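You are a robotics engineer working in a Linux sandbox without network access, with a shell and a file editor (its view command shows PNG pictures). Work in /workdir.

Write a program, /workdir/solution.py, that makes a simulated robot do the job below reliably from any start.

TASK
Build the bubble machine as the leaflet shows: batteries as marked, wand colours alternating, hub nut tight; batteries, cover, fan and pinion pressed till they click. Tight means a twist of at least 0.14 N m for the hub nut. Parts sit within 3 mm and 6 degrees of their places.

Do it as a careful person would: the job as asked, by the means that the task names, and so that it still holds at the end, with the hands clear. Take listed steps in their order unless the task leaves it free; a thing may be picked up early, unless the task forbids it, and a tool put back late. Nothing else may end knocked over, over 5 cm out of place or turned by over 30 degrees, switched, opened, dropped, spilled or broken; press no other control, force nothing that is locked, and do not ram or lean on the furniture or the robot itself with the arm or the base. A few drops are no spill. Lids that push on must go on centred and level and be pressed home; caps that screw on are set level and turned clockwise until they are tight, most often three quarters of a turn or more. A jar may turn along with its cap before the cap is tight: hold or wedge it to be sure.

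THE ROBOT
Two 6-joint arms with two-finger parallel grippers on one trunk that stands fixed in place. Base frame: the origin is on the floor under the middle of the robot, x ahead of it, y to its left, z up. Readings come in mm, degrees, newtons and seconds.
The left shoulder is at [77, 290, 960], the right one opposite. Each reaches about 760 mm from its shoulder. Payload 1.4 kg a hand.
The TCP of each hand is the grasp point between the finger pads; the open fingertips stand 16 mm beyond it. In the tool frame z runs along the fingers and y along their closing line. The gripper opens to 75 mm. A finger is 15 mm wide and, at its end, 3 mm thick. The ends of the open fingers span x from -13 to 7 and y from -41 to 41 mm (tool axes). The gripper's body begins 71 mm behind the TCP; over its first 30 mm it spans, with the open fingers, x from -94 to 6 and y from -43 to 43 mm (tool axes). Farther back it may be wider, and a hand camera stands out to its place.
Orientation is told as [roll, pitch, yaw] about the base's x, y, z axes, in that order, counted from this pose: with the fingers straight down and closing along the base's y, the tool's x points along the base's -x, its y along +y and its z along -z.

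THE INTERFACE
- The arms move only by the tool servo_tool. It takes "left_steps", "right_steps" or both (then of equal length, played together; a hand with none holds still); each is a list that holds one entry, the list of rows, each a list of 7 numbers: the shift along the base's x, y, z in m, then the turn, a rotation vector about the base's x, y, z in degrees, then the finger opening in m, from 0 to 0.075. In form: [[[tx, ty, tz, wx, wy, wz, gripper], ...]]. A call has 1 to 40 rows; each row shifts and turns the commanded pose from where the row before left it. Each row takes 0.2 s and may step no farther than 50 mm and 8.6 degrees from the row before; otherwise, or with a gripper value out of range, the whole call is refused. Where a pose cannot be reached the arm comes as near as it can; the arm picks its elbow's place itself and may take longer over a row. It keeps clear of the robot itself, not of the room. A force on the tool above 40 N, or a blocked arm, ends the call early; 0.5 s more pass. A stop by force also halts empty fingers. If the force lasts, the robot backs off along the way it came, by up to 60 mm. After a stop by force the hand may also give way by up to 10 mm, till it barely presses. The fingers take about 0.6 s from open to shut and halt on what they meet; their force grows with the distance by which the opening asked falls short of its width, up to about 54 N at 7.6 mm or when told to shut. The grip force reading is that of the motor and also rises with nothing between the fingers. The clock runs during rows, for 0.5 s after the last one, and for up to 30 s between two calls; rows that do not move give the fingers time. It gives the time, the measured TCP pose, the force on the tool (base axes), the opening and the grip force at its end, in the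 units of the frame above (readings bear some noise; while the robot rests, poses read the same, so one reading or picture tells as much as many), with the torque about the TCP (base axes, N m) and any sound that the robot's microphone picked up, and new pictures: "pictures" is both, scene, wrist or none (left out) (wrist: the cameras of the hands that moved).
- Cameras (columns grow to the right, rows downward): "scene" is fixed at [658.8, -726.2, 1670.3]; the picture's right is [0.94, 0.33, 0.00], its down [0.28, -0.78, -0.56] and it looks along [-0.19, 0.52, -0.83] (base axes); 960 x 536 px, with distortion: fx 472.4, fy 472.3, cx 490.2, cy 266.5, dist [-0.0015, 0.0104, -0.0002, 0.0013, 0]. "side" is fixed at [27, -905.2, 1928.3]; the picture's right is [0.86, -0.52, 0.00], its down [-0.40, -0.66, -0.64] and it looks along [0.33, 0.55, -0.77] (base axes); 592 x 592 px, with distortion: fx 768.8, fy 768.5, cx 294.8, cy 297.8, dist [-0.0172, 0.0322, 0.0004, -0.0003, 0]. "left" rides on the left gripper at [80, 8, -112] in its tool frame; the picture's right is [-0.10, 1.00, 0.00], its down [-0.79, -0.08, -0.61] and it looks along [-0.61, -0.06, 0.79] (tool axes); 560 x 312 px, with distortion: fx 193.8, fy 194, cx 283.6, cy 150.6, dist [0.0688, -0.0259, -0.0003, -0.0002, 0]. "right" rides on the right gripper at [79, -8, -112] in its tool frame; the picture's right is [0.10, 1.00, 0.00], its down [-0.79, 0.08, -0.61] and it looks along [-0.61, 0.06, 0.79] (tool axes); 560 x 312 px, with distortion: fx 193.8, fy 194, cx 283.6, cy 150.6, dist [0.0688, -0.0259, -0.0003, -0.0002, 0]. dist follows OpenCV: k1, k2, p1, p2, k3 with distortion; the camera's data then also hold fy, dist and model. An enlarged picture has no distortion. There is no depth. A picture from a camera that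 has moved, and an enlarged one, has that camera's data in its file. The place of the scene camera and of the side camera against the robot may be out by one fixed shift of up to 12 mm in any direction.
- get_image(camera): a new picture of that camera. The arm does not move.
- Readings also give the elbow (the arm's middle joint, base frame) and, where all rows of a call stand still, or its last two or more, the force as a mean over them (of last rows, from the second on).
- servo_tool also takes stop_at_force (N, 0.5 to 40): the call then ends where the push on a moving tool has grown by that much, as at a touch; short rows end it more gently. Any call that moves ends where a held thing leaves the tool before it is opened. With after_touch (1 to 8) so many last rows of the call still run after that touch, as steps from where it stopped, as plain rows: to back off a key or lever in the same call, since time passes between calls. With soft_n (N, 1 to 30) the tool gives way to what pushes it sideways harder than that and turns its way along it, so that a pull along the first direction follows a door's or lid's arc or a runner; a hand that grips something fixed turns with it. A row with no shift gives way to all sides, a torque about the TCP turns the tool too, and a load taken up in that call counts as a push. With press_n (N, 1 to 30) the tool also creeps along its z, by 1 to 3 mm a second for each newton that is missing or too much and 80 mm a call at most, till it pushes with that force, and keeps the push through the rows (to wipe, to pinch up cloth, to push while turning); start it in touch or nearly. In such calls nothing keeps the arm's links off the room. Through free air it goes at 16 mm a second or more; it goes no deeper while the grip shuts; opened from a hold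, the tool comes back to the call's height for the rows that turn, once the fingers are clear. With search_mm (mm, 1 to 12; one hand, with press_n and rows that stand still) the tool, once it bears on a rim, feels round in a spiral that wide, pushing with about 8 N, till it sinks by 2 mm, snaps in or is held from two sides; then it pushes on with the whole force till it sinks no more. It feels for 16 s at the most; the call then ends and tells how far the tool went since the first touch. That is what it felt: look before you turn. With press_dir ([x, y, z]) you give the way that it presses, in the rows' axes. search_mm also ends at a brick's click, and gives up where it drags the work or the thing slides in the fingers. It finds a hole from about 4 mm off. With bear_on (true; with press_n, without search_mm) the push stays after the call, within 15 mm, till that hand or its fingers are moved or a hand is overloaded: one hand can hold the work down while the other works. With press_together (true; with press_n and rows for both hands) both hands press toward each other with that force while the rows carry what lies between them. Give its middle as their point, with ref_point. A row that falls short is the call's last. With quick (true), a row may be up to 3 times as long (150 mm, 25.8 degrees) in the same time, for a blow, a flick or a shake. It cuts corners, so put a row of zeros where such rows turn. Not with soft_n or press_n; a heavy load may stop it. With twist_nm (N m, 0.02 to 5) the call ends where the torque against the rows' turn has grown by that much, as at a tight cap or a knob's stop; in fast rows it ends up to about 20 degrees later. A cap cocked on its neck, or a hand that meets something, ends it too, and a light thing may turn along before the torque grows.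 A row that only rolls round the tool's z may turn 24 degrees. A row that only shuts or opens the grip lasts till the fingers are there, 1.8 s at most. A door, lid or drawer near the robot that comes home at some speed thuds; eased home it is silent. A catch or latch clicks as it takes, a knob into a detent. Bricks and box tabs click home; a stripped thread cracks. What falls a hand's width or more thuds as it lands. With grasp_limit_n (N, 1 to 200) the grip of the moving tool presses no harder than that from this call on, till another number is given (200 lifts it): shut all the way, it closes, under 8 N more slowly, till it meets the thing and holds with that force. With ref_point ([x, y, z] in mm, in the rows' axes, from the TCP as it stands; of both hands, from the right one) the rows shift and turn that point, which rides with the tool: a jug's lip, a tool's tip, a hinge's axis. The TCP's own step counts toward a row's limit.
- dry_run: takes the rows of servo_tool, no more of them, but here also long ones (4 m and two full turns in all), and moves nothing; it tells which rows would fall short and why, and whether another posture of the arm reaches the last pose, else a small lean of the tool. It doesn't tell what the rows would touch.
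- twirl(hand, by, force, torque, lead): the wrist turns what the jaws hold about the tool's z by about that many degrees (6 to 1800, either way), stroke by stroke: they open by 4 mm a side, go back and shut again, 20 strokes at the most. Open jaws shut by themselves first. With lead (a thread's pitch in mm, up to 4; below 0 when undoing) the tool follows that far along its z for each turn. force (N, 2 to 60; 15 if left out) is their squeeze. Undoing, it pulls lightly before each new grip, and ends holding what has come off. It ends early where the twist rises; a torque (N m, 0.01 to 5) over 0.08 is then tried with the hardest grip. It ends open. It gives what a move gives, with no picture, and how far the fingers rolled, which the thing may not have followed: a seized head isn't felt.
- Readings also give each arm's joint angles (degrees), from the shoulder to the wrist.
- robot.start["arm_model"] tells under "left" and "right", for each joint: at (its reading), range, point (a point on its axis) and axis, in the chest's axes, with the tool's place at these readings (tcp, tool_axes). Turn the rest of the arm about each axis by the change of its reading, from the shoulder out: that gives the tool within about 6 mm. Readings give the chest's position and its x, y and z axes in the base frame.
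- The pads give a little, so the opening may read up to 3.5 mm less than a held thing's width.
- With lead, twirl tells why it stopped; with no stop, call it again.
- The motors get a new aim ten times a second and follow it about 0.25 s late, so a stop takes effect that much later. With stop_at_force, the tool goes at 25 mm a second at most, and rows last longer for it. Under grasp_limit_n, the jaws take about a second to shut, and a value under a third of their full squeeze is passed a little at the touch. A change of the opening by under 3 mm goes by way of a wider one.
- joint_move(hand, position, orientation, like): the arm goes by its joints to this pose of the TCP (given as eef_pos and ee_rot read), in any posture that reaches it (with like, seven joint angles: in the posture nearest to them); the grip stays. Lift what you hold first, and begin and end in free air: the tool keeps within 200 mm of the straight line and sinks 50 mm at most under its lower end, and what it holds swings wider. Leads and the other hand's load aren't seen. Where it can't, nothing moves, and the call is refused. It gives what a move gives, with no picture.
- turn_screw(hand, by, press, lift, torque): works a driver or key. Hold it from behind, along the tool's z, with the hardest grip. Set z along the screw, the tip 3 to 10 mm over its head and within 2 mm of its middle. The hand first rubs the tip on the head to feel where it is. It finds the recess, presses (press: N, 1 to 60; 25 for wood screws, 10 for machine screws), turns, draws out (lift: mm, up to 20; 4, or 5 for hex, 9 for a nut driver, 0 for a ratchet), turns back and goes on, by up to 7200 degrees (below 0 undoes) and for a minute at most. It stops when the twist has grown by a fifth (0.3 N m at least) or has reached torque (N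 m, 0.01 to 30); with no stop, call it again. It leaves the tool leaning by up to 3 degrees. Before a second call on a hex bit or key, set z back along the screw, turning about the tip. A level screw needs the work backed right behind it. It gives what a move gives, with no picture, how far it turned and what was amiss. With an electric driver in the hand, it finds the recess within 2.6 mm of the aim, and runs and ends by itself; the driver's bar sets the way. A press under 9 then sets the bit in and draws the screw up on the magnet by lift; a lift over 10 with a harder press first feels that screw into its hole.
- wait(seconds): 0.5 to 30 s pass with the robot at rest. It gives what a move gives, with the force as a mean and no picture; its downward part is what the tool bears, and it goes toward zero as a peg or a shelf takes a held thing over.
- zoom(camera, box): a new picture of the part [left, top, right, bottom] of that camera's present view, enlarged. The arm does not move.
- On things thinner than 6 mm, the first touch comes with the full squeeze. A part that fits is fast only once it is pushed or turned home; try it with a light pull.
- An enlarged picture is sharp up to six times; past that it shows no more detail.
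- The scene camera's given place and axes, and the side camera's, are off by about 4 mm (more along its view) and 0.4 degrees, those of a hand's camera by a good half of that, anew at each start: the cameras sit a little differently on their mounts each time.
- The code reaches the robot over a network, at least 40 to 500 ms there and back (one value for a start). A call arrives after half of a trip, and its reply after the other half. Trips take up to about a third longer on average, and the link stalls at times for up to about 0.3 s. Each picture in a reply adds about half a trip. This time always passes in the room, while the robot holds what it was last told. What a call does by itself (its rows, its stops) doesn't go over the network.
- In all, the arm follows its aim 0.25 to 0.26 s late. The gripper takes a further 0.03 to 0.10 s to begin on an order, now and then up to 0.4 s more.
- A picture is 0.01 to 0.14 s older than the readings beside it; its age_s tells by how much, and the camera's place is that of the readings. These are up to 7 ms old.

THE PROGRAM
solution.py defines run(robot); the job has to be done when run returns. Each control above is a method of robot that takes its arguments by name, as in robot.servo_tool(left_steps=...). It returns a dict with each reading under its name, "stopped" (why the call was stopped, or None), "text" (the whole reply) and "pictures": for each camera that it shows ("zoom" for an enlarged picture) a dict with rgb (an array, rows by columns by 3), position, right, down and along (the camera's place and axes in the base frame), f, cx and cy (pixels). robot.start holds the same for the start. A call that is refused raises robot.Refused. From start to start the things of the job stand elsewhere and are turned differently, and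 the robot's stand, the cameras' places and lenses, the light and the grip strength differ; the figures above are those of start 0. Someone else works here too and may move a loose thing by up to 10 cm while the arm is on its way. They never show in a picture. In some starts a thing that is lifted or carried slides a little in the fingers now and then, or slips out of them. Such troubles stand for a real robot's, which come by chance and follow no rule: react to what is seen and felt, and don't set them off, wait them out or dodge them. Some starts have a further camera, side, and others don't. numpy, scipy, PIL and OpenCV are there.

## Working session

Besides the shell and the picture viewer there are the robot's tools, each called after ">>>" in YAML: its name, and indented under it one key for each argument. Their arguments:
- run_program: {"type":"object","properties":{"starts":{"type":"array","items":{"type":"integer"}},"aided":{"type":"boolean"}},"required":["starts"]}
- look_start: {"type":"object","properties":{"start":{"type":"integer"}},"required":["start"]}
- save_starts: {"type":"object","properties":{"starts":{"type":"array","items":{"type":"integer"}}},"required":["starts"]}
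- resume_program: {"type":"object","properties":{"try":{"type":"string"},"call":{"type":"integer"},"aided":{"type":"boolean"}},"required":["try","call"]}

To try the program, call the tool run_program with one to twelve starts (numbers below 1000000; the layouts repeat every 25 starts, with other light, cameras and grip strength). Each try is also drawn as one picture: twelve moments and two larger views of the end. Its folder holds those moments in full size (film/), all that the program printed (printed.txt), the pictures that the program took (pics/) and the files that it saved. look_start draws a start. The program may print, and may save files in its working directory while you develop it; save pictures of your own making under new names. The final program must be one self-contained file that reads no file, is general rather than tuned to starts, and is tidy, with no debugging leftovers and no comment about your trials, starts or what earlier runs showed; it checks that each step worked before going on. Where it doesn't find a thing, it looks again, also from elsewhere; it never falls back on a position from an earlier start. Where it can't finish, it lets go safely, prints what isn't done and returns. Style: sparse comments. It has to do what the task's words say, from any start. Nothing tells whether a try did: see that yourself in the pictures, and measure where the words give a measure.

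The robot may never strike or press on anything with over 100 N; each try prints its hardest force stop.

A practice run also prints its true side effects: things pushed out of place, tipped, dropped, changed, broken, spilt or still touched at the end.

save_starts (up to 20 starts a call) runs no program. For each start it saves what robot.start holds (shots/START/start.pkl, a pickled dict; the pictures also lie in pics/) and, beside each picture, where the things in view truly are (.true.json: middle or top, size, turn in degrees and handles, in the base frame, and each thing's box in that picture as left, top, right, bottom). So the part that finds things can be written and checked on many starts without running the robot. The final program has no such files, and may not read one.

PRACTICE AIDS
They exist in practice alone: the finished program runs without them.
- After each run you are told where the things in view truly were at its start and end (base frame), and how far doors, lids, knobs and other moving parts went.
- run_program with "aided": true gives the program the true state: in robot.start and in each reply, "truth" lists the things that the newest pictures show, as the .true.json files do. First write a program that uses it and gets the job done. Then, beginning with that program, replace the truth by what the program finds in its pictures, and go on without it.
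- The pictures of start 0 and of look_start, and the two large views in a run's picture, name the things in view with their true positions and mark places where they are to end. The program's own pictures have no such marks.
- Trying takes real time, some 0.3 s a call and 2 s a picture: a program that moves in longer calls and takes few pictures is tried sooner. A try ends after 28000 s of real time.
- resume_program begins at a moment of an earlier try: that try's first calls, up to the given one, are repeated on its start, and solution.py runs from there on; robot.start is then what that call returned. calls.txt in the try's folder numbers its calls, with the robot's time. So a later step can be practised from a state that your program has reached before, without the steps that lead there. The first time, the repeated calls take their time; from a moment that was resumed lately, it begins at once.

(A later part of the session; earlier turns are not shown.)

```bash
cd /workdir && cat src/i_build.py
```

```text
# ---------------------------------------------------------------- building

# Steps down in mm with forces in N, tried in turn where a part sticks.
EFFORTS = ((2.5, 0), (4.5, 0), (2, 3), (1, 6), (0, 10), (0, 15), (0, 20), (0, 25))
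# Where a part is set down, outward and to the left of its place; under a push the soft wrist slides it outward.
TOUCHDOWNS = ((-1.2, 0), (-2.6, 0), (-0.3, 0), (-1.8, 0), (-1.5, 1),
              (-1.5, -1), (-3.8, 0), (0.8, 0), (-1, 0.6), (-2, -0.6))
FINE = (1.0, 0.6, 0.35, 0.25)


class Builder(Bench):
    area = hint = None
    offered = clicked = False
    dragged = ()

    def prepare(self):
        self.survey()
        if not self.fitted:
            raise Setback("the base is not to be seen")
        base = self.fitted[0]
        for arm in self.arms[::-1]:
            for _ in range(3):
                self.travel(arm, arm.facing(base.middle, heading(base.middle - SHOULDER[arm.hand]), 10, 330))
                known = arm.find_fingers() and self.calibrate(arm)
                log("flaws", None, known, arm.flaws, gap(arm.told_mount, arm.mount))  #D
                self.park(arm)
                if (self.check_base() or 0) < 6 and known:
                    break
            else:
                raise Setback(f"the {arm.hand} hand's camera does not find the base")
        self.area = cv2.convexHull(np.float32([thing.middle[:2] for thing in self.things]))[:, 0]
        return True

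    def around(self, thing, distance):
        return [each for each in self.things if norm(each.middle - thing.middle) < distance + each.kind.radius]

    def besides(self, thing):
        return [each for each in self.things if each is not thing]

    def measure(self, arm, thing, doubt):
        """Corrects a loose thing's pose by a close look."""
        kind = thing.kind
        view = arm.look(carry(thing.T, kind.points), 3 + 2 * doubt)
        others = [each.body for each in self.around(thing, 130) if each is not thing]
        if len(outline(view, [thing.body], others)[0]) < 60:
            log("HIDDEN")  #D
            return
        frame = shift(*thing.middle)
        spin = 4 * (len(kind.yaws(thing.T, 30)) > 1)
        fit = Fit([view], [thing.body], frame, [doubt, doubt, min(doubt, 2.5), 0.4, 0.4, spin], others)
        scale = view.scale(thing.middle)
        fit.search(2 * doubt * scale, keep=2, cell=max(scale / 2, 1))
        if kind.teeth:
            fit = Fit([view], [(kind.detail, fit.placed()[0][1])], fit.placed()[0][1], [1, 1, 1, 0.4, 0.4, 20], others)
            fit.search(scale, spins(kind.phases), 3, widths=(0.5, 0.3, 0.2))
        elif kind.detail is not kind.shape:
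            fit.bodies = [(kind.detail, thing.T)]
            fit.refine((0.5, 0.3))
        log("measure", fit, kind.name)  #D
        if fit.score < 0.3:
            self.loose.remove(thing)
            self.ghosts.append(thing)
            raise Setback("it is not where it was")
        seen = fit.placed()[0][1]
        change = gap(thing.T @ shift(*kind.middle), seen @ shift(*kind.middle))
        thing.T = moved(thing.T @ shift(*kind.middle), change * (1, 1, 0, 0, 0, 1)) @ shift(*-kind.middle)
        arm.assume(thing.T @ inv(seen) @ arm.pose())
        view.T = arm.pose() @ arm.mount
        if turn_right_way(view, thing):
            raise Setback("it lies the other way round")

    def pick(self, thing, move):
        """Grips a thing; gives the pose that it is to be brought to."""
        arm, kind, grip = move.arm, thing.kind, move.grip
        planned, before, stretched = thing.T, self.around(thing, 90), move.stretched
        top = carry(thing.T, kind.points)[:, 2].max() - carry(move.take, TIP)[:, 2].min()
        self.travel(arm, shift(z=top + 22) @ move.take, False, 75.0)
        view = arm.look()
        self.locate(arm, [view], self.around(thing, 200), 4)
        self.review(view)
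        if set(self.around(thing, 90)) != set(before):
            raise Setback("something has been moved")
        arm.opening = min(grip.width + 2 * grip.room, 75)
        for height, doubt in ((top + 6, 4), (3, 2), (0, 1), (0, 1)):
            self.measure(arm, thing, doubt)
            take = kind.nearest(thing.T, planned) @ inv(planned) @ move.take
            if arm.solve(take)[2] < STRETCHED - 7 and not stretched:
                raise Setback("it lies farther off than it seemed")
            for k in range(1 if height else 6):
                miss = carry(take, PAD) - carry(arm.pose(), PAD)
                log("pick miss", None, miss, arm.force)  #D
                if norm(miss) < 1.2 + 0.15 * k:
                    break
                arm.go(shift(z=height) @ take, pace=9, rest=1)
            if height == k == 0:
                break
        if norm(carry(take, PAD) - carry(arm.pose(), PAD)) > 4:
            raise Setback("the hand does not get to it")
        hold = inv(arm.pose()) @ thing.T
        arm.grip(0, grasp_limit_n=30)
        log("gripped", None, arm.width, grip.width, arm.force)  #D
        self.loose.remove(thing)
        if abs(arm.width - grip.width + 1) > 2.5:
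            kind.shun(grip)
            raise Setback("the grip missed")
        ideal = inv(take) @ thing.T
        off = gap(shift(*PAD), hold @ inv(ideal) @ shift(*PAD))
        arm.load = Thing(kind, moved(shift(*PAD), off * (1, 0, 1, 0, 1, 0)) @ shift(*-PAD) @ ideal)
        return move.give @ ideal

    def drag(self, thing, moves):
        """Pulls a thing nearer with a fingertip if these moves hardly reach it; tells whether it did."""
        tries = sum(norm(place - thing.middle) < 12 for place in self.dragged)
        if moves and (tries > 1 or not moves[0].stretched):
            return False
        touches = thing.kind.touches[:1] if moves else np.roll(thing.kind.touches, -tries, 0)
        way = plan_drag(thing, touches, self.arms, self.besides(thing))
        if not way and not moves:
            self.loose.remove(thing)
            raise Setback("it is out of reach")
        if way:
            self.dragged += (thing.middle,)
            self.pull(thing, *way)
        return bool(way)

    def pull(self, thing, arm, T, end):
        log("DRAG", None, thing.kind.name, arm.solve(T), gap(T, end), carry(inv(thing.T) @ T, TIP.mean(0)))  #D
        planned, tip = thing.T, TIP.mean(0)
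        self.travel(arm, tool(thing.middle + 60 * UP, heading(thing.middle - SHOULDER[arm.hand]), 45), opening=75.0)
        self.measure(arm, thing, 5)
        T, end = thing.T @ inv(planned) @ np.array([T, end])
        self.travel(arm, shift(z=14) @ T, opening=0.0)
        arm.go(shift(z=-2) @ T, tip, 4)
        arm.push(tip, 5, [arm.q], 30)
        log("touch", None, gap(T, arm.pose()), arm.force)  #D
        self.loose.remove(thing)
        arm.push(tip, 5, arm.line(arm.pose(), moved(arm.pose(), gap(T, end)), 4), 30)
        log("pulled", None, gap(end, arm.pose()), arm.force)  #D
        arm.go(shift(z=20) @ arm.pose(), pace=5)

    def gauge_load(self, arm, views, doubt):
        """Measures the part's place in the hand, where it may have slid."""
        frame = arm.pose() @ shift(*PAD)
        fit = Fit(views, [(arm.load.kind.detail, arm.held().T)], frame, [doubt, 0.3, doubt, 0.7, 2 * doubt, 0.7],
                  [thing.body for thing in self.fitted])
        fit.refine(FINE)
        if fit.score < max(0.75 * arm.load.score, 0.3):
            slid = Fit(views, fit.bodies, frame, [7, 0.3, 7, 0.7, 10, 0.7], fit.blockers)
            starts = [np.r_[depth * arm.mount[:3, 2] * (1, 0, 1), 0, tilt, 0]
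                      for depth in (-6, 0, 6) for tilt in range(-21, 22, 7)]
            scale = views[0].scale(pos(frame))
            slid.search(10 * scale, starts, 4, max(scale / 2, 1), (3, 2, 1.3, 0.8, 0.5, 0.35, 0.25))
            log("slid?", slid)  #D
            better = slid.score > max(1.25 * fit.score, fit.score + 0.1, 0.28)
            if better and arm.between_pads(Thing(arm.load.kind, slid.placed()[0][1])):
                fit = slid
        log("in hand", fit, arm.load.kind.name)  #D
        arm.load.T, arm.load.score = inv(arm.pose()) @ fit.placed()[0][1], fit.score

    def sight(self, arm, points, watcher, doubt):
        """Close views of these points, with the hands' places measured over the machine."""
        views = [arm.look(points, 12)]
        if doubt > 1 or self.wheel:
            views.append(arm.look())
        fit = self.locate_over_machine(arm, views[::-1], doubt)
        if doubt > 1:
            if fit.score < 0.25:
                raise Setback("the machine is not where it was")
            T = arm.pose()
            arm.learn(T, 4 * inv(fit.information))
            arm.assume(T)
        views = views[:1]
        if watcher:
            view = watcher.look(points, 25)
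            arm.mask_hand(view)
            if self.locate(watcher, [view], self.fitted, doubt).score > 0.3:
                views.append(view)
        return views

    def aim(self, arm, parent, place, watcher, doubt):
        """Measures the held part and what it goes on; gives its seat."""
        points = np.vstack([carry(T, arm.load.kind.points) for T in (arm.held().T, parent.T @ place)])
        views = self.sight(arm, points, watcher, doubt)
        self.gauge_load(arm, views, doubt)
        if parent.kind is BASE:
            return parent.T @ place
        play = np.array([0.6, 0.6, 0, 0, 0, 1.5 * bool(parent.kind.period)])
        fit = Fit(views, [parent.body], parent.T, play / 2, [each.body for each in self.besides(parent) + [arm.held()]])
        fit.refine(FINE)
        log("parent", fit)  #D
        return parent.T @ motion(np.clip(fit.d, -play, play)) @ place

    def lower(self, arm, goal, aside=None):
        """Lowers the part step by step onto the table or, touching down aside, into its seat; gives its height."""
        kind, point, T = arm.load.kind, pos(arm.load.T), goal @ inv(arm.load.T)
        seating, outward = aside is not None, rz(arm.q[0])[:3, 0]
        off, level = pos(arm.held().T) - pos(goal), 0
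        for _ in range(40):
            inside = off[2] < min(kind.entry - 4, 8 if kind.clicks else np.inf)
            step, force = EFFORTS[level]
            if force > seating * (6 if not inside or off @ outward > 1.8 else 25 if kind.clicks else 10):
                break
            step = 7 if seating and inside and not force else step
            target = shift(*max(off[2] - step, -3) * UP + (aside if seating and not inside else 0)) @ T
            try:
                if force:
                    arm.push(point, force, [arm.solve(target)])
                else:
                    arm.go(target, point, 4)
            except Setback:
                if not arm.load:
                    raise
                break
            before, off = off, pos(arm.held().T) - pos(goal)
            log("press" if force else "lower", None, force, gap(goal, arm.held().T), arm.force)  #D
            if force == 25 or ("snap" in arm.heard if seating and kind.clicks else off[2] < 1.2 and force > 5):
                break
            if off[2] < 1.2 and seating:
                level = max(level + 1, 3)
            elif before[2] - off[2] < max(0.8, step / 5) or force and off[2] < 8:
                level = max(level + 1, 2 * (seating and inside))
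            elif before[2] - off[2] > 3 or not force:
                level = 0
        arm.relax()
        return off[2]

    def insert(self, arm, parent, place):
        """Brings the held part to its place on the parent and keeps hold of it; gives the arm that watches."""
        kind = arm.load.kind
        self.travel(arm, shift(z=kind.entry + 20) @ parent.T @ place @ inv(arm.load.T), land=False)
        self.follow_base(arm)
        self.gauge_load(arm, [arm.look(carry(arm.held().T, kind.points), 12)], 2)
        place = inv(parent.T) @ best_pose(arm, [parent.T @ place], self.things, True)
        self.travel(arm, shift(z=kind.entry + 10) @ parent.T @ place @ inv(arm.load.T))
        watcher = self.watch(arm, arm.held())
        arm.heard, self.offered = "", True
        for attempt, touchdown in enumerate(TOUCHDOWNS):
            if attempt in (2, 5):
                arm.load.score = 1.0  # calls for a wide search of its place in the hand
            goal = self.aim(arm, parent, place, watcher, 1 if attempt else 3)
            log("aim", None, gap(goal, arm.held().T), arm.force)  #D
            if norm((carry(goal, kind.middle) - arm.held().middle)[:2]) > 20:
                raise Setback("its seat has moved")
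            if kind.clicks and attempt > 1 and arm.held().T[2, 3] < goal[2, 3] + 3:
                self.release(arm, arm.held())
                raise Impasse("it is stuck and has not clicked")
            aside = carry(rz(arm.q[0]), (*touchdown, 0))
            arm.go(shift(*aside + (kind.entry + 5) * UP) @ goal @ inv(arm.load.T), pos(arm.load.T), 4, 1)
            if attempt == 0:
                goal = self.aim(arm, parent, place, None, 0.7)
            height = self.lower(arm, goal, aside)
            self.clicked = "snap" in arm.heard
            if kind.clicks and self.clicked:
                return watcher
            if height < 3 and not kind.clicks:
                goal = self.aim(arm, parent, place, watcher, 1)
                log("seated", None, gap(goal, arm.held().T), arm.force)  #D
                if arm.held().T[2, 3] - goal[2, 3] < min(3, kind.entry / 2):
                    return watcher
            log("PECK", None, kind.name)  #D
            arm.go(shift(z=kind.entry + 8) @ goal @ inv(arm.load.T), pos(arm.load.T), 4, 1)
        raise Setback("it does not go in")

    def release(self, arm, thing):
        """Lets a thing go and lifts the fingers clear of it."""
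        arm.load, self.hint = None, thing.middle
        arm.grip(arm.width + next((wider for wider in (14, 9) if clearance(
            carry(arm.pose(), hand_points(arm.width + wider)), self.besides(thing)).min() > 2.5), 5))
        top = carry(thing.T, thing.kind.points)[:, 2].max() - carry(arm.pose(), TIP)[:, 2].min()
        arm.go(shift(z=max(top, 0) + 8) @ arm.pose(), pace=6)
        return thing

    def confirm(self, arm, watcher, thing, place, sides, leeway=1.0):
        """Looks, if need be from further sides, whether a part sits in its place; if so it joins the machine."""
        kind, stray = thing.kind, None
        for side in sides:
            if side is not None:
                yaw = heading(thing.middle - SHOULDER[arm.hand]) + side * np.sign(SHOULDER[arm.hand][1])
                self.travel(arm, arm.facing(thing.middle, yaw, 18, 200), opening=75.0)
                watcher = self.watch(arm, thing)
            try:
                views = self.sight(arm, carry(thing.T, kind.points), watcher, 1 if side is None else 3)
            except Setback:
                continue
            seat = kind.nearest(thing.parent.T @ place, thing.T)
            level, free = (Fit(views, [(kind.detail, seat)], seat, sigma, [each.body for each in self.fitted])
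                           for sigma in ([1, 1, 0, 0, 0, 3 + max(kind.phases)], [4, 4, 4, 6, 6, 20]))
            level.best_of(spins(kind.phases), (1.5, *FINE))
            free.best_of([level.d + (0, 0, z, 0, 0, 0) for z in (0, 4, 8)], (2.5, 1.5, *FINE))
            log("free", free)  #D
            log("RESULT", level, kind.name, level.d + free.d * (0, 0, 1, 1, 1, 0))  #D
            best = level if level.score > 0.75 * free.score else free
            placed = best.score > 0.25 and norm(best.d[:3]) < 2.5 * leeway and norm(best.d[3:5]) < 4.5 * leeway
            if placed and (self.clicked or not kind.clicks):
                thing.T = seat @ rz(level.d[5] * (len(kind.phases) > 1))
                self.fitted.append(thing)
                return True
            if free.score > 0.35:
                stray = Thing(kind, free.placed()[0][1])
        if stray:
            self.loose.append(stray)
        return False

    def put_down(self, arm, poses):
        kind = arm.load.kind
        goal = best_pose(arm, poses, self.things)
        self.travel(arm, shift(z=25) @ goal @ inv(arm.load.T), land=False)
        self.locate(arm, [arm.look()], self.around(arm.held(), 200), 4)
        self.gauge_load(arm, [arm.look(carry(arm.held().T, kind.points), 12)], 2)
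        arm.go(shift(z=8) @ goal @ inv(arm.load.T))
        self.lower(arm, goal)
        thing = self.release(arm, arm.held())
        thing.T = shift(*(pos(thing.T) - pos(goal))[:2]) @ goal
        self.loose.append(thing)

    def lay_aside(self, arm):
        """Puts the held part on the table, upright or else as it sits in the fingers."""
        kind = arm.load.kind
        try:
            self.put_down(arm, resting_poses(arm.held(), self.things, self.area))
        except Setback:
            if not arm.load:
                raise
            poses = [tool((*place, 0), heading(place - SHOULDER[arm.hand][:2]), lean) @ arm.load.T
                     for place in free_places(self.area, self.things, kind.radius) for lean in (0, 15, 30)]
            self.put_down(arm, [shift(z=TABLE + 3 - carry(T, kind.points)[:, 2].min()) @ T for T in poses])
            self.loose.pop()

    def stroke(self, arm, nut, hold):
        """The headings, clockwise, through which an arm can turn the nut in this hold."""
        lean = heading((nut.T @ hold)[:3, 1]) - 90
        yaws = heading(nut.middle - SHOULDER[arm.hand]) - lean + np.arange(80, -81, -4)
        tools = nut.T @ rz(yaws) @ hold
        bends = arm.solve(tools)[:, 2] - KINK
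        good = (arm.spare(tools) > 6) & (bends > np.clip(np.median(bends), 22, 38))
        runs = np.split(np.arange(len(yaws)), np.flatnonzero(np.diff(good)) + 1)
        return yaws[max(runs, key=lambda run: good[run].sum())] if good.any() else yaws[:0]

    def tighten(self, arm, nut):
        """Turns the gripped nut clockwise through one stroke; tells whether it became tight."""
        hold = inv(nut.T) @ arm.pose()
        point, yaws = pos(inv(hold)), self.stroke(arm, nut, hold)
        if len(yaws) == 0:
            raise Setback("the hand cannot turn it")
        end = nut.T @ rz(yaws[-1])

        def left():
            return wrap(yaw_of(arm.pose() @ inv(hold)) - yaw_of(end) - 90) + 90

        for _ in range(12):
            if left() > 4:
                try:
                    path = [arm.solve(end @ rz(yaw) @ hold) for yaw in np.linspace(left(), 0, int(left() / 4) + 2)[1:]]
                    arm.push(point, 6, path, 50, twist_nm=0.15)
                except Setback as why:
                    if "torque" not in str(why):
                        raise
            yaw, twists = left(), [0.0]
            for step in range(1, int(np.clip(yaw + 6, 10, 40))):
                arm.push(point, 9, [arm.solve(end @ rz(yaw - 1 - step) @ hold)], 60)
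                twists.append(arm.moment[2] - np.cross(arm.pose()[:3, :3] @ point / 1000, arm.force)[2])
                log("creep", None, float(yaw), step, twists[-1], arm.width)  #D
                # The joints' friction adds to the reading.
                if twists[-1] > TIGHT + 0.19 or np.mean(twists[-8:]) > TIGHT + 0.12:
                    return True
                if step > 1 and max(twists[-2:]) < 0.1:
                    break
            if yaw < 15:
                break
        return False

    def centre_on(self, arm, nut, doubt):
        if self.locate(arm, [arm.look(carry(nut.T, NUT.points), 12)], [nut], doubt).score < 0.25:
            raise Setback("it is not where it was")

    def screw(self, place):
        """Runs the nut down its thread, stroke by stroke, till it is tight at the thread's end."""
        nut = self.fitted[-1]
        ways = [(len(self.stroke(arm, nut, grip.tool)) - 9 * grip.cost - 6 * abs(grip.tool[2, 0] + 0.3), arm, grip)
                for arm in self.arms for grip in NUT.grips]
        _, arm, grip = max(ways, key=lambda way: way[0])
        if len(self.stroke(arm, nut, grip.tool)) < 5:
            raise Impasse("no hand can turn it")
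        hold = rz(self.stroke(arm, nut, grip.tool)[0]) @ grip.tool
        self.park(self.other(arm))
        self.travel(arm, shift(z=28) @ nut.T @ hold, opening=grip.width + 12)
        self.follow_base(arm)
        self.centre_on(arm, nut, 4)
        arm.go(shift(z=3) @ nut.T @ hold, pace=6, rest=1)
        for _ in range(60):
            self.centre_on(arm, nut, 2)
            for k in range(5):
                arm.go(nut.T @ hold, rest=1)
                if norm(carry(nut.T @ hold, PAD) - carry(arm.pose(), PAD)) < 1 + 0.2 * k:
                    break
            arm.grip(0, grasp_limit_n=40)
            log("STROKE", None, arm.width, len(self.stroke(arm, nut, grip.tool)))  #D
            if abs(arm.width - grip.width + 1) > 4:
                raise Setback("the grip missed")
            self.centre_on(arm, nut, 1)
            tight = self.tighten(arm, nut)
            arm.relax()
            if tight:
                break
            arm.grip(grip.width + 12)
            back = wrap(heading((nut.T @ hold)[:3, 1]) - heading(arm.pose()[:3, 1]) - 90) + 90
            path = [arm.solve(nut.T @ shift(z=2) @ rz(-yaw) @ hold) for yaw in np.linspace(back, 0, 24)]
            arm.follow(arm.glide(path), rest=2)
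        else:
            raise Impasse("it does not get tight")
        self.release(arm, nut)
        self.fitted.remove(nut)
        try:
            return self.confirm(arm, None, nut, place @ shift(z=-THREAD_LENGTH), (0, 30))
        finally:
            self.fitted = [each for each in self.fitted if each is not nut] + [nut]

    def recover(self):
        """Sets down what a hand still holds and frees the fingers."""
        for arm in self.arms:
            if arm.load:
                self.lay_aside(arm)
            if arm.opening == 0:
                arm.relax()
                arm.grip(arm.width + 8)

    def hemmed_in(self):
        """The parts that will be out of reach by their turn, since the growing machine stands in the way."""
        machine, rest, found = self.fitted[:1], list(self.loose), []
        for kind, parent, place in STEPS:
            seat = next(each.T for each in machine if each.kind is parent) @ place
            moves, thing = self.choose(rest, kind, seat, machine)
            if thing:
                rest.remove(thing)
                x, y, _ = carry(inv(machine[0].T), thing.middle)
                if x > 60 and -170 < y < 240 and (not moves or moves[0].stretched or moves[0].cost > 20):
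                    found.append(thing)
            machine.append(Thing(kind, seat))
        return found

    def choose(self, loose, kind, seat, machine):
        """Of the loose things of a kind, the one that is easiest to bring to a seat, and the moves for it."""
        plans = []
        for thing in loose:
            if thing.kind is kind:
                others = machine + [each for each in loose if each is not thing]
                plans.append((plan(thing, seat, self.arms, others, self.area), thing))
        return min(plans, key=lambda each: each[0][-1].cost if each[0] else np.inf, default=([], None))

    def find(self, kind):
        self.seek(kind, self.hint)
        if all(each.kind is not kind for each in self.loose):
            raise Impasse("it is not to be found")

    def fetch(self, kind):
        """Brings the farthest part of a kind round to the front; tells whether it is there."""
        self.find(kind)
        thing = max((each for each in self.loose if each.kind is kind), key=lambda each: each.middle[0])
        self.hint = thing.middle
        moves = plan_fetch(thing, self.arms, self.besides(thing), self.area)
        log("FETCH", None, kind.name, moves and moves[0].cost)  #D
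        if self.drag(thing, moves):
            return False
        self.put_down(moves[0].arm, [self.pick(thing, moves[0])])
        return True

    def fit_part(self, kind, parent_kind, place):
        """Makes the next move with a part; tells whether the part is in its place after it."""
        parent = next(thing for thing in self.fitted if thing.kind is parent_kind)
        part = Thing(kind, parent.T @ place, parent=parent)
        leeway = 2 if kind is NUT else 1  # a nut that has caught the thread must not be pulled off
        if self.offered and kind in self.missing():
            if self.confirm(self.nearer_arm(part.middle), None, part, place, (0, 30), leeway):
                return True
        self.find(kind)
        moves, thing = self.choose(self.loose, kind, parent.T @ place, self.fitted)
        log("PLAN", None, kind.name, [(m.arm.hand, m.grip.width, round(m.cost, 1), m.arm.solve(m.take).round(), m.arm.solve(m.give).round()) for m in moves])  #D
        self.hint, self.offered, self.clicked = thing.middle, False, False
        if self.drag(thing, moves):
            return False
        arm, goal = moves[0].arm, self.pick(thing, moves[0])
        if len(moves) > 1:
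            self.put_down(arm, [goal])
            return False
        watcher = self.insert(arm, parent, inv(parent.T) @ kind.nearest(parent.T @ place, goal))
        part.T = self.release(arm, arm.held()).T
        if not self.confirm(arm, watcher, part, place, (None, 0, 30), leeway):
            raise Setback("it does not sit right")
        return True

    def persist(self, action, *details):
        """Repeats an action till it is done, clearing up after each setback."""
        self.hint, self.offered, trouble = None, False, None
        for _ in range(14):
            try:
                if trouble:
                    self.recover()
                    self.check_base()
                trouble = None
                if action(*details):
                    return
            except Setback as why:
                log("SETBACK", None, why)  #D
                trouble, self.hint = why, self.hint if why.place is None else why.place
        raise Impasse(trouble or "it could not be brought there")

    def withdraw(self):
        """Lets go of everything and takes both hands clear."""
        for arm in self.arms * 2:
            with contextlib.suppress(Setback, self.robot.Refused):
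                self.recover()
                self.park(arm)


def run(robot):
    builder, job = Builder(robot), "finding the base"
    try:
        builder.persist(builder.prepare)
        for thing in builder.hemmed_in():
            checkpoint(builder)  #D
            with contextlib.suppress(Impasse):
                builder.persist(builder.fetch, thing.kind)
        for kind, parent, place in STEPS:
            checkpoint(builder)  #D
            job = "fitting the " + kind.name
            builder.persist(builder.fit_part, kind, parent, place)
        job = "tightening the hub nut"
        checkpoint(builder)  #D
        builder.persist(builder.screw, place)
        print("The bubble machine is built.")
    except Exception as why:
        log(traceback.format_exc())  #D
        print(f"Not done: {job} and all that follows ({why}).")
    builder.withdraw()
```

```bash
cd /workdir && cat src/f_arm.py src/h_bench.py
```

```text
# ---------------------------------------------------------------- an arm

class Setback(Exception):
    """A step went wrong and may be tried again; place tells where a lost part was last."""

    def __init__(self, why, place=None):
        super().__init__(why)
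        self.place = place


class Impasse(Exception):
    """A step cannot be done."""


class Arm:
    """Drives one arm by its joints, making up for friction, and learns where its tool truly is."""

    STIFFNESS = np.array([1.5, 1.5, 1.5, 0.21, 0.21, 0.21])  # N m per degree
    PLAY = 0.14  # backlash of the first joint, either way

    def __init__(self, robot, hand, both):
        self.robot, self.hand, self.both = robot, hand, both
        self.command = self.read_pose(robot.start)
        self.q = joints(hand, self.command)
        # How far each joint's aim runs ahead of it, backward and forward.
        self.trail = np.array([[-0.25, -0.9, -0.7, -0.42, -0.33, -0.26], [0.25, 0.78, 0.45, 0.35, 0.33, 0.26]])
        self.told_mount = inv(self.command) @ View(robot.start["pictures"][hand]).T
        self.mount = self.told_mount
        self.forget()
        self.opening = 75.0
        self.load = None
        self.heard = ""
        self.adrift = False  # after a stop the commanded pose is only roughly known
        self.note(robot.start)

    def forget(self):
        """The flaws are six joint offsets, a shift of the whole arm and the wrist's sag."""
        self.flaws, self.nudge = np.zeros(10), np.eye(4)
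        self.doubt = np.diag(np.array([0.5, 0.5, 0.5, 4, 3, 4, 25, 25, 10, 0.7]) ** 2)

    def read_pose(self, reply):
        T = shift(*reply[self.hand + "_eef_pos"])
        T[:3, :3] = Rotation.from_euler("xyz", reply[self.hand + "_ee_rot"], degrees=True).as_matrix()
        return T @ DOWN

    def note(self, reply):
        self.motors = joints(self.hand, self.read_pose(reply))
        self.q = np.r_[np.clip(self.q[0], self.motors[0] - self.PLAY, self.motors[0] + self.PLAY), self.motors[1:]]
        self.heard += "".join(line for line in reply["text"].splitlines() if line.startswith("heard"))
        self.width = reply[self.hand + "_width"]
        self.force = np.array(reply.get(self.hand + "_mean force", reply[self.hand + "_ft_force"]), float)
        self.moment = np.array(reply[self.hand + "_moment"], float)

    def offsets(self, q, flaws):
        return flaws[:6] + np.multiply.outer(np.sin(np.radians(q[..., 1:4].sum(-1))), (0, 0, 0, flaws[9], 0, 0))

    def pose(self, q=None, flaws=None):
        q, flaws = self.q if q is None else q, self.flaws if flaws is None else flaws
        return self.nudge @ shift(*flaws[6:9]) @ forward(self.hand, q + self.offsets(q, flaws))

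    def solve(self, T):
        q = joints(self.hand, shift(*-self.flaws[6:9]) @ inv(self.nudge) @ T)
        return q - self.offsets(q - self.flaws[:6], self.flaws)

    def jacobian(self, q, point):
        T = self.pose(q) @ shift(*point)
        return np.array([gap(T, self.pose(q + 0.01 * e) @ shift(*point)) for e in np.eye(6)]).T / 0.01

    def learn(self, T, covariance):
        """Corrects the flaws by a measured pose of the tool."""
        self.nudge = np.eye(4)
        now = self.pose()
        slopes = np.array([gap(now, self.pose(flaws=self.flaws + 0.01 * e)) for e in np.eye(10)]).T / 0.01
        noise = covariance + np.diag([1.2, 1.2, 1.2, 0.25, 0.25, 0.2]) ** 2
        gain = self.doubt @ slopes.T @ inv(slopes @ self.doubt @ slopes.T + noise)
        self.flaws = self.flaws + gain @ gap(now, T)
        self.doubt = self.doubt - gain @ slopes @ self.doubt

    def assume(self, T):
        """Takes a measured pose for true, as long as the tool stays about here."""
        self.nudge = T @ inv(self.pose()) @ self.nudge

    def held(self):
        return Thing(self.load.kind, self.pose() @ self.load.T)

    def between_pads(self, thing):
        """Whether both finger pads would touch a thing in this pose."""
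        pads = [[(x, side * self.width / 2, z) for x in (-5, 1, 7) for z in (-4, 3, 10, 16)] for side in (-1, 1)]
        gaps = abs(thing.kind.shape.distance(carry(inv(thing.T) @ self.pose(), pads)))
        return gaps.min(1).max() < 2.5 or thing.kind is HUB

    def bones(self, q=None):
        """Points along the middle of the arm's links, of the hand and of its camera."""
        q = self.q if q is None else q
        shoulder = shift(*SHOULDER[self.hand] + self.flaws[6:9]) @ rz(q[0])
        elbow = shoulder @ shift(20) @ ry(q[1]) @ shift(z=UPPER)
        hand = carry(self.pose(q), [WRIST, (75, 0, -120), (-65, 0, -90), (0, 0, -20)])
        chain = np.array([pos(shoulder), pos(elbow), pos(elbow @ ry(q[2] - 90) @ shift(245, 0, 60)), *hand])
        return np.linspace(chain[:-1], chain[1:], 5, axis=1)

    def facing(self, point, yaw, lean, distance, above=0.0):
        """The tool's pose in which its camera has a point in the middle of its picture, or by a share above."""
        T = tool(point, yaw, lean)
        return shift(*point - carry(T @ self.mount, (0, -above * distance, distance))) @ T

    def off_trunk(self, T):
        """How far the fingers and the camera stay ahead of the robot's trunk."""
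        x, _, z = np.moveaxis(np.array([pos(T), pos(T @ self.told_mount)]) - self.flaws[6:9], -1, 0)
        return (x - 194 + np.interp(z, (885, 920, 1040, 1140), (0, 35, 35, 135))).min(0)

    def spare(self, T):
        """Roughly how many degrees the arm has to spare in a pose."""
        return np.minimum(slack(self.solve(T)), 2 + self.off_trunk(T) / 2)

    def within_reach(self, T):
        """The pose itself or, where the arm cannot take it, the next best at the same height."""
        for _ in range(60):
            q = self.solve(T)
            swing = rz(q[0])[:3, :3]
            if q[2] < LOWEST[2] + 3:
                T = moved(T, np.r_[-4 * swing[:, 0], 0, 0, 0])
            elif q[3] > HIGHEST[3] - 1.5:
                T = moved(T, np.r_[0, 0, 0, -1.5 * swing[:, 1]])
            elif self.off_trunk(T) < -3:
                T = shift(3) @ T
            else:
                break
        return T

    def drive(self, aims, rest=0, **options):
        """Plays these joint aims, then rows that stand still. The robot takes rows to 0.1 mm and 0.01 degrees."""
        rows = []
        for aim in aims:
            goal = forward(self.hand, np.clip(aim, LOWEST, HIGHEST))
            step = gap(self.command, goal)
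            for n in range(int(max(norm(step[:3]) / 48, norm(step[3:]) / 8.3)) + 1, 0, -1):
                step = gap(self.command, goal) / n
                rows.append(np.r_[step[:3].round(1), step[3:].round(2)])
                self.command = moved(self.command, rows[-1])
        rows = [[*(row[:3] / 1000).tolist(), *row[3:].tolist(), float(self.opening) / 1000]
                for row in rows + [np.zeros(6)] * rest]
        for first in range(0, len(rows), 40):
            reply = self.robot.servo_tool(**{self.hand + "_steps": [rows[first:first + 40]]}, **options)
            self.note(reply)
            left = "left the tool" in reply["text"]
            if reply["stopped"]:
                self.adrift = True
                for arm in self.both:
                    arm.command = arm.read_pose(reply)
            astray = "out of reach" in reply["text"] or reply[self.hand + "_joint angles"][3] < KINK + 3
            if astray:
                self.bend_elbow(reply)
            if self.load and (left or self.width < 1.5):
                place, self.load = self.held().middle, None
                raise Setback("it slipped out of the fingers", place)
            if reply["stopped"] and left:
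                done = np.argmin([abs(aim - self.motors).max() for aim in aims] or [0])
                return self.drive(aims[done:], rest, **options)
            if reply["stopped"] or aims and astray:
                raise Setback(reply["stopped"] or "the arm cannot go there")

    def bend_elbow(self, reply):
        """Sets the commanded pose anew, a little higher, after rows that fell short or stretched the elbow through."""
        bend = max(KINK + 26 - self.motors[2], 0)
        q = np.clip(self.motors + (0, -bend / 2 - 1, bend, -bend / 2, 0, 0), LOWEST, HIGHEST)
        like = list(reply[self.hand + "_joint angles"])
        like[1], like[3], like[4] = q[1:4].tolist()
        self.command = forward(self.hand, q)
        turn = Rotation.from_matrix((self.command @ DOWN)[:3, :3]).as_euler("xyz", degrees=True)
        self.note(self.robot.joint_move(hand=self.hand, position=pos(self.command).tolist(),
                                        orientation=turn.tolist(), like=like))

    def follow(self, path, push=None, rest=0, **options):
        """Moves through joint angles, each led by its friction; push gives further torques for each."""
        if any(carry(self.pose(q), PAD)[2] < TABLE - 8 for q in path):
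            raise Setback("the way leads into the table")
        aims, way, before = [], np.zeros(6), self.q
        for k, q in enumerate(path):
            q = q + (0 if push is None else push[k] / self.STIFFNESS)
            way = np.clip(way + (q - before) / 0.04, -1, 1)
            aims.append(q + self.trail.mean(0) + way * ((self.trail[1] - self.trail[0]) / 2 + self.PLAY * np.eye(6)[0]))
            before = q
        self.drive(aims, rest, **options)
        if push is None and self.adrift and len(path) > 12 and rest:
            self.adrift = False
            if norm(gap(self.pose(), self.pose(path[-1]))[:3]) > 8:
                log("NOTE adrift", None, gap(self.pose(), self.pose(path[-1])))  #D
                self.command = forward(self.hand, aims[-1] + self.q - path[-1])
        elif push is None and norm(self.force) < 2.5:
            for j in np.flatnonzero(abs(way) == 1):
                side = int(way[j] > 0)
                self.trail[side, j] += 0.25 * np.clip(aims[-1][j] - self.motors[j] - self.trail[side, j], -0.4, 0.4)

    def line(self, start, end, pace):
        step = gap(start, end)
        n = int(max(norm(step[:3]) / pace, norm(step[3:]) / 5)) + 1
        return [self.solve(self.within_reach(moved(start, step * (k + 1) / n))) for k in range(n)]

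    def glide(self, path):
        """The same way, cut into rows that start and end gently."""
        poses = [self.pose(q) for q in path]
        steps = np.array([gap(a, b) for a, b in zip(poses, poses[1:])])
        paces = [norm(steps[:, :3], axis=1) / 24, norm(steps[:, 3:], axis=1) / 5,
                 abs(np.diff(path, axis=0))[:, :4].max(1) / 3.5]
        rows = np.r_[0, np.cumsum(np.max(paces, 0))]
        marks = rows[-1] * np.sin(np.linspace(0, np.pi / 2, int(rows[-1] + min(2 * rows[-1], 2)) + 2)[1:]) ** 2
        return list(np.array([np.interp(marks, rows, angles) for angles in np.transpose(path)]).T)

    def go(self, T, point=PAD, pace=12.0, rest=0):
        """Moves straight. The wrist sticks over small angles, so there the big joints alone place the point."""
        path = np.array(self.line(self.pose(), T, pace))
        wanted = carry(self.pose(path[-1]), point)
        goal = np.where(abs(path[-1] - self.q) < (0, 0, 0, 0.4, 0.4, 0.4), self.q, path[-1])
        goal[:3] += np.linalg.solve(self.jacobian(goal, point)[:3, :3], wanted - carry(self.pose(goal), point))
        if abs(goal - path[-1]).max() < 1:
            path += np.outer(np.arange(1, len(path) + 1) / len(path), goal - path[-1])
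        self.follow(path, rest=rest)

    def push(self, point, force, path, lead=85.0, **options):
        """Presses a point of the tool down along a path, with a force in N or by aiming at most lead mm beyond it."""
        torques = [-np.degrees(force) / 1000 * self.jacobian(q, point)[2] for q in path]
        give = self.jacobian(path[-1], np.zeros(3)) @ (torques[-1] / self.STIFFNESS)
        excess = max(1, norm(give[:3]) / lead, 6 * norm(give[3:]) / lead)
        # The robot takes an aim that runs far ahead within one call for a blocked arm.
        if norm(give[:3]) / excess > 45 + norm(pos(self.command) - pos(forward(self.hand, self.motors))):
            self.follow(path[:1], np.array(torques) / excess / 2, 2)
        self.follow(path, np.array(torques) / excess, 2, **options)

    def relax(self):
        self.drive([self.q + self.trail.mean(0)], 2)

    def grip(self, opening, **options):
        self.opening = float(np.clip(opening, 0, 75))
        self.drive([], 2, **options)

    def look(self, points=None, border=6.0):
        """A picture from the hand's camera, enlarged round these points if any."""
        if points is None:
            picture = self.robot.get_image(camera=self.hand)["pictures"][self.hand]
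        else:
            wide = View(self.robot.start["pictures"][self.hand])
            wide.T = self.pose() @ self.mount
            picture = self.robot.zoom(camera=self.hand, box=wide.box(points, border))["pictures"]["zoom"]
        view = View(picture)
        view.T, view.doubt = self.pose() @ self.mount, 2.5
        self.mask_hand(view)
        return view

    def mask_hand(self, view):
        levels = (16.5, 2, -11.6, -18, -36, -52, -71)
        for side, pair in itertools.product((-1, 1), zip(levels, levels[1:])):
            view.cover(carry(self.pose(), [(x, side * (self.width / 2 + y), z) for z in pair
                                           for x in (finger_section(z)[0], 7)
                                           for y in (0.7, finger_section(z)[1] + 0.5)]))
        view.cover(carry(self.pose(), list(itertools.product((-94, 7), (-62, 62), (-68, -110)))))

    def mask_arm(self, view):
        ball = 55 * unit(np.array(list(itertools.product((-1, 0, 1), repeat=3))))
        for bone in self.bones():
            view.cover(np.vstack([bone[0] + ball, bone[-1] + ball]))

    def find_fingers(self):
        """Measures where the camera sits on the hand, from the open fingers' outline."""
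        views = [self.look(carry(self.pose(), [(0, side * 42, 16), (0, side * 42, -25)])) for side in (-1, 1)]
        views.insert(0, self.look())
        for view in views:
            view.T, view.blind[:] = self.told_mount, 0
        fit = Fit(views, [(FINGERS, np.eye(4))], self.told_mount, [2, 2, 3, 0.2, 0.2, 0.2])
        fit.search(14, [np.array([0, 0, z, 0, 0, 0]) for z in range(-9, 10, 3)])
        if fit.score > 0.4:
            self.mount = inv(fit.change()) @ self.told_mount
        return fit.score > 0.4


# ---------------------------------------------------------------- the work bench

SURE = 0.25
ELBOW_ROOM = 170.0
PARKS = ({"left": ((220, 480, 990), 40), "right": ((220, -480, 990), -40)},
         {"left": ((230, 240, 1000), -15), "right": ((190, -130, 1000), 50)})


class Bench:
    """Keeps track of what stands where, and brings the arms from place to place."""

    def __init__(self, robot):
        self.robot = robot
        self.arms = []
        self.arms += [Arm(robot, hand, self.arms) for hand in HANDS]
        self.cameras = {name: View(picture) for name, picture in robot.start["pictures"].items() if name not in HANDS}
< truncated lines 293-363 >
... in things], shift(*pos(arm.pose())),
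                      np.repeat((doubt, doubt / 5), 3), blockers)
            if doubt > 1:
                fit.search(2.5 * doubt * scale, [np.r_[0, 0, z, 0, 0, 0] for z in heights], 1 + len(heights),
                           max(scale / 1.5, 1), (doubt / 3, 1.2, 0.8, 0.5, 0.35))
            else:
                fit.refine((1.0, 0.6, 0.35))
            log("locate", fit, arm.hand, doubt)  #D
            if best is None or fit.score > max(0.3, 1.25 * best.score):
                best = fit
            if best.score > 0.38:
                break
        if best.score > 0.25:
            arm.assume(inv(best.change()) @ arm.pose())
            for view in views:
                view.T = inv(best.change()) @ view.T
        return best

    def locate_over_machine(self, arm, views, doubt):
        """Measures a hand's place by the machine, and how far its wheel has turned."""
        wheel = self.wheel
        still = [each for each in self.fitted if each not in wheel]
        fit = self.locate(arm, views, still, doubt)
        if not wheel or fit.score < 0.25:
            return fit
        blockers = [each.body for each in self.carried + still]
        turned = Fit(views, [each.body for each in wheel], wheel[0].T, [0.7, 0.7, 0.3, 0, 0, 15], blockers)
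        turned.best_of(spins(range(-30, 31, 6)), (2, 1, 0.5))
        log("wheel", turned)  #D
        if turned.score > 0.25:
            changes = [turned.change(np.r_[0, 0, 0, 0, 0, turned.d[5] + yaw]) for yaw in range(0, 360, 60)]
            faults = self.miscoloured(views[0], changes) + 0.35 * (np.arange(6) > 0)
            log("NOTE wheel slots" if faults.argmin() else "slots", None, faults)  #D
            self.displace(wheel[0], changes[faults.argmin()])
        return max(fit, self.locate(arm, views, self.fitted, 1), key=lambda each: each.score)

    def miscoloured(self, view, changes):
        """For each of these turns of the wheel, about how many wands would lie where a view shows another part."""
        shares, faults = colour_shares(view.rgb), np.zeros(len(changes))
        for wand, x in itertools.product(self.wheel[1:], (-3, 3, 18)):
            points = np.array([carry(change @ wand.T, (x, 0, 15)) for change in changes])
            pixels = view.project(points)
            seen = view.shows(pixels) & ~hidden(points, pos(view.T), self.carried)
            columns, rows = np.clip(pixels + 0.5, 0, view.size - 1).astype(int).T
            wrong = {"purple", "navy", "pink", "yellow"} - {*wand.kind.colours}
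            faults += np.where(seen, sum(shares[name][rows, columns] for name in wrong), 0.2) / 3
        return faults

    def displace(self, thing, change):
        """Moves a part of the machine with all that stands on it."""
        thing.T = change @ thing.T
        for each in self.fitted:
            if each.parent is thing:
                self.displace(each, change)

    def base_shift(self, view):
        """How a view shows the machine to have been shifted, and about how far; None if it does not show it."""
        base = self.fitted[0]
        scale = view.scale(base.middle)
        blockers = [each.body for each in self.carried]
        for reach, yaws in ((12, [0]), (115, range(-42, 43, 6))):
            sigma = [reach, reach, view.doubt, view.doubt / 5, view.doubt / 5, reach / 4]
            fit = Fit([view], [thing.body for thing in self.fitted], shift(*base.middle), sigma, blockers)
            fit.search(reach * scale, spins(yaws), 2 + len(yaws) // 5, max(1.5 * scale, 1),
                       (3, 2, 1.3, 0.8, 0.5))
            log("base", fit)  #D
            if fit.score > 0.33 and fit.count > 120:
                return fit.change(fit.d * (1, 1, 0, 0, 0, 1)), norm(fit.d[[0, 1, 5]] * (1, 1, 3))
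        return None

    def check_base(self):
        """Notes where the fixed cameras show the machine; tells how far it has shifted, or None if it is hidden."""
        for camera in sorted(self.registered):
            box = self.cameras[camera].box(carry(self.fitted[0].T, BASE.points), 80)
            seen = self.base_shift(self.overlook(camera, box))
            if seen:
                if seen[1] > 3:
                    log("BASE MOVED", None, seen[1])  #D
                    self.displace(self.fitted[0], seen[0])
                return seen[1]
        return None

    def follow_base(self, arm):
        """Makes sure that the machine stands where a hand above it expects it."""
        seen = self.base_shift(arm.look())
        if (not seen or seen[1] > 6) and self.check_base() is None:
            seen = self.base_shift(arm.look())
            if not seen:
                raise Setback("the machine is not where it was")
            if seen[1] > 9:
                log("BASE MOVED by hand", None, seen[1])  #D
                self.displace(self.fitted[0], seen[0])
        if self.wheel:
            self.locate_over_machine(arm, [arm.look()], 4)

    def calibrate(self, arm):
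        """Learns an arm's flaws by looking at the base from several sides."""
        arm.forget()
        base = self.fitted[0]
        radial = heading(base.middle - SHOULDER[arm.hand])
        side = np.sign(SHOULDER[arm.hand][1])
        good = 0
        for yaw, lean, distance in ((0, 10, 290), (35, 15, 240), (-30, 10, 240),
                                    (0, 30, 260), (15, 0, 260), (-15, 20, 250)):
            self.travel(arm, arm.facing(base.middle, radial + side * yaw, lean, distance + 40 * (good == 0)))
            view = arm.look()
            fit = Fit([view], [base.body], shift(*pos(arm.pose())), [20, 20, 15, 5, 5, 5])
            turns = itertools.product((-4, 0, 4), repeat=3) if good < 2 else [(0, 0, 0)]
            fit.search(45 if good < 2 else 15, [np.r_[0, 0, 0, w] for w in turns], 5, widths=(4, 3, 2, 1.3, 0.8, 0.5))
            log("calibrate", fit, arm.hand)  #D
            if fit.score < 0.3:
                continue
            arm.assume(inv(fit.change()) @ arm.pose())
            view.T = inv(fit.change()) @ view.T
            fit = self.locate(arm, [view, arm.look(base.middle[None], 70)], [base], 5)
            if fit.score > 0.35:
                arm.learn(arm.pose(), 4 * inv(fit.information))
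                good += 1
            if good == 4:
                break
        return good > 2

    def watch(self, worker, thing):
        """Brings the other hand's camera to where it sees a thing from the side; None if there is no such place."""
        arm = self.other(worker)
        sight = unit(pos(worker.pose() @ worker.mount) - thing.middle)
        points = carry(thing.T, thing.kind.points[::4])

        def cost(T):
            q, eye = arm.solve(T), pos(T @ arm.mount)
            ahead = unit(carry(inv(T @ arm.mount), thing.middle))
            if arm.spare(T) < 6 or abs(ahead[0]) > 0.17 or ahead[2] < 0.95 or self.apart(arm, [q]) < ELBOW_ROOM + 10:
                return np.inf
            away = eye - thing.middle
            return 2 * (unit(away) @ sight) ** 2 + norm(away) / 300 + 2 * hidden(points, eye, self.fitted).mean()

        poses = [arm.facing(thing.middle, *how)
                 for how in itertools.product(range(-120, 121, 15), (8, 22), (290, 340, 400))]
        costs = [cost(T) for T in poses]
        now = cost(arm.pose())
        for k in np.argsort(costs):
            if costs[k] + 0.4 >= now:
                break
            path = np.linspace(arm.q, arm.solve(poses[k]), 12)[1:]
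            if self.room(arm, poses[k]) > 20 and self.apart(arm, path) > ELBOW_ROOM:
                self.travel(arm, poses[k])
                return arm
        return arm if now < np.inf else None

    def overlook(self, camera, box):
        view = View(self.robot.zoom(camera=camera, box=box)["pictures"]["zoom"])
        view.T, view.doubt = self.cameras[camera].T, 0.0
        for arm in self.arms:
            arm.mask_arm(view)
        return view

    def register(self, camera):
        """Finds the base in a fixed camera's picture, and by it the camera's true place."""
        wide = View(self.robot.get_image(camera=camera)["pictures"][camera])
        for arm in self.arms:
            arm.mask_arm(wide)
        for guess in self.fitted[:1] or spot(wide, [BASE])[:3]:
            base = Thing(BASE, shift(z=TABLE + DECK - guess.T[2, 3]) @ upright(guess.T))
            view = self.overlook(camera, wide.box(carry(base.T, BASE.points), 30))
            fit = Fit([view], [base.body], view.T, [8, 8, 12, 0.6, 0.6, 0.6]).search(
                35 * view.scale(base.middle), cell=2.0, widths=(3, 2, 1.3, 0.8, 0.5, 0.35))
            log("register", fit, camera)  #D
            if fit.score > 0.3:
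                self.cameras[camera].T = inv(fit.change()) @ view.T
                self.registered.add(camera)
                self.fitted = self.fitted or [base]
                return

    def missing(self):
        """The kinds of which fewer have been found than the kit has."""
        found = collections.Counter(thing.kind for thing in self.things if thing.score > SURE)
        return list(collections.Counter(step[0] for step in STEPS) - found)

    def credible(self, thing):
        """Whether a find lies outside the machine and is not one that close looks have twice shown to be false."""
        refuted = sum(each.kind is thing.kind and norm(each.middle - thing.middle) < 8
                      and each.T[:3, 2] @ thing.T[:3, 2] > 0.9
                      for each in self.ghosts)
        return refuted < 2 and clearance(carry(thing.T, thing.kind.points) + 6 * UP, self.fitted).min() > -5

    def review(self, view, toppled=False):
        """Forgets the things that a view shows to be gone, and adds those that were missing."""
        shares = colour_shares(view.rgb)
        for thing in list(self.loose):
            if in_view(view, thing, self.things) > 0.9 and view.scale(thing.middle) > 0.75:
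                inside = silhouette(view, thing)
                filled = sum(shares[name][inside] for name in thing.kind.colours).mean()
                if filled < 0.15 and shares["table"][inside].mean() > 0.6:
                    log("gone", None, thing.kind.name)  #D
                    self.loose.remove(thing)
        sure = [thing for thing in self.things if thing.score > SURE]
        found = [thing for thing in spot(view, self.missing(), sure, toppled)
                 if thing.score > 0.16 and self.credible(thing)]
        wanted = collections.Counter(step[0] for step in STEPS) - collections.Counter(each.kind for each in self.fitted)
        doubtful = [each for each in self.loose if each not in sure]
        things = [each for each in self.loose if each in sure] + distinct(doubtful + found)
        self.loose = [each for kind, n in wanted.items()
                      for each in [thing for thing in things if thing.kind is kind][:n]]

    def scan(self, camera, toppled):
        """Looks over the table through a fixed camera, tile by tile."""
        wide = self.cameras[camera]
        grid = np.array(list(itertools.product(range(220, 821, 30), range(-750, 751, 30), [TABLE])))
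        grid = grid[np.min([norm((grid - SHOULDER[hand])[:, :2], axis=1) for hand in HANDS], 0) < 790]
        grid = grid[wide.shows(wide.project(grid), 12)]
        grid = grid[norm(grid - self.fitted[0].middle, axis=1).argsort()]
        pixels = wide.project(grid)
        size = wide.size * min(wide.scale(grid[0]) / 1.3, 0.9)
        covers = (abs(pixels[:, None] - pixels) < size / 2 - 35 * wide.scale(grid)[:, None]).all(2)
        left = np.linspace(1, 0.1, len(grid)) ** 2
        while (covers @ left).any() and self.missing():
            best = (covers @ left).argmax()
            left[covers[best]] = 0
            corner = np.clip(pixels[best] - size / 2, 0, wide.size - size)
            self.review(self.overlook(camera, [int(n) for n in np.r_[corner, corner + size]]), toppled=toppled)

    def peek(self, point):
        """Looks at a place from near by."""
        arm = self.nearer_arm(point)
        way = point - SHOULDER[arm.hand]
        lean = np.interp(norm(way[:2]), (380, 680), (0, 32))
        self.travel(arm, arm.facing(point, heading(way), lean, 250, 0.25), opening=75.0)
        view = arm.look()
        self.locate(arm, [view], [each for each in self.things if norm(each.middle - point) < 250], 4)
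        self.review(arm.look(point[None], 70), toppled=True)
        self.review(view, toppled=True)

    def hunt(self, kind, point, arm):
        """Looks for a part that has fallen onto the machine or against other things."""
        self.park(self.other(arm))
        self.travel(arm, arm.facing(point, heading(point - SHOULDER[arm.hand]), 8, 270, 0.25), opening=75.0)
        views = [arm.look(), arm.look(point[None], 90)]
        self.locate_over_machine(arm, views, 4)
        self.park(arm)
        for camera in sorted(self.registered):
            view = self.overlook(camera, self.cameras[camera].box(point[None], 120))
            fit = Fit([view], [thing.body for thing in self.fitted], shift(*point), [3, 3, 0, 0, 0, 1]).refine()
            view.T = inv(fit.change()) @ view.T
            views.append(view)
        self.loose = [each for each in self.loose if each.score > SURE]
        found = rummage(views[1:], kind, point, self.things)
        self.loose += [each for each in found if each.score > 0.3 and self.credible(each)][:1]

    def survey(self, toppled=False):
        """Looks for the base and for all parts that are missing, with the arms out of the way."""
        for parks in PARKS:
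            for arm in self.arms:
                self.park(arm, parks)
            for camera in self.cameras:
                if camera not in self.registered and (not self.fitted or self.check_base() is not None):
                    self.register(camera)
            seen = self.fitted and self.check_base() is not None
            for camera in sorted(self.registered):
                self.scan(camera, toppled)
            if seen and not self.missing():
                return

    def seek(self, kind, hint=None):
        """Looks for a part: where it was last, from above, on the machine, then all over the table from near by."""
        def lacking():
            return kind in self.missing()

        if hint is not None and lacking():
            self.peek(np.r_[hint[:2], TABLE + 10])
        if lacking():
            self.survey(True)
        if hint is not None and lacking():
            self.hunt(kind, np.r_[hint[:2], TABLE + 35], self.nearer_arm(hint))
        for arm, y in zip(self.arms, (90, -30)):
            if lacking():
                self.hunt(kind, carry(self.fitted[0].T, (0, y, 15)), arm)
        places = [*carry(self.fitted[0].T, [(-90, 30, 0), (0, -130, 0), (100, 30, 0), (0, 190, 0)]),
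                  *itertools.product((350, 580), (-560, -320, 240, 480), [TABLE])]
        for place in places:
            if lacking():
                self.peek(np.array(place, float))
```

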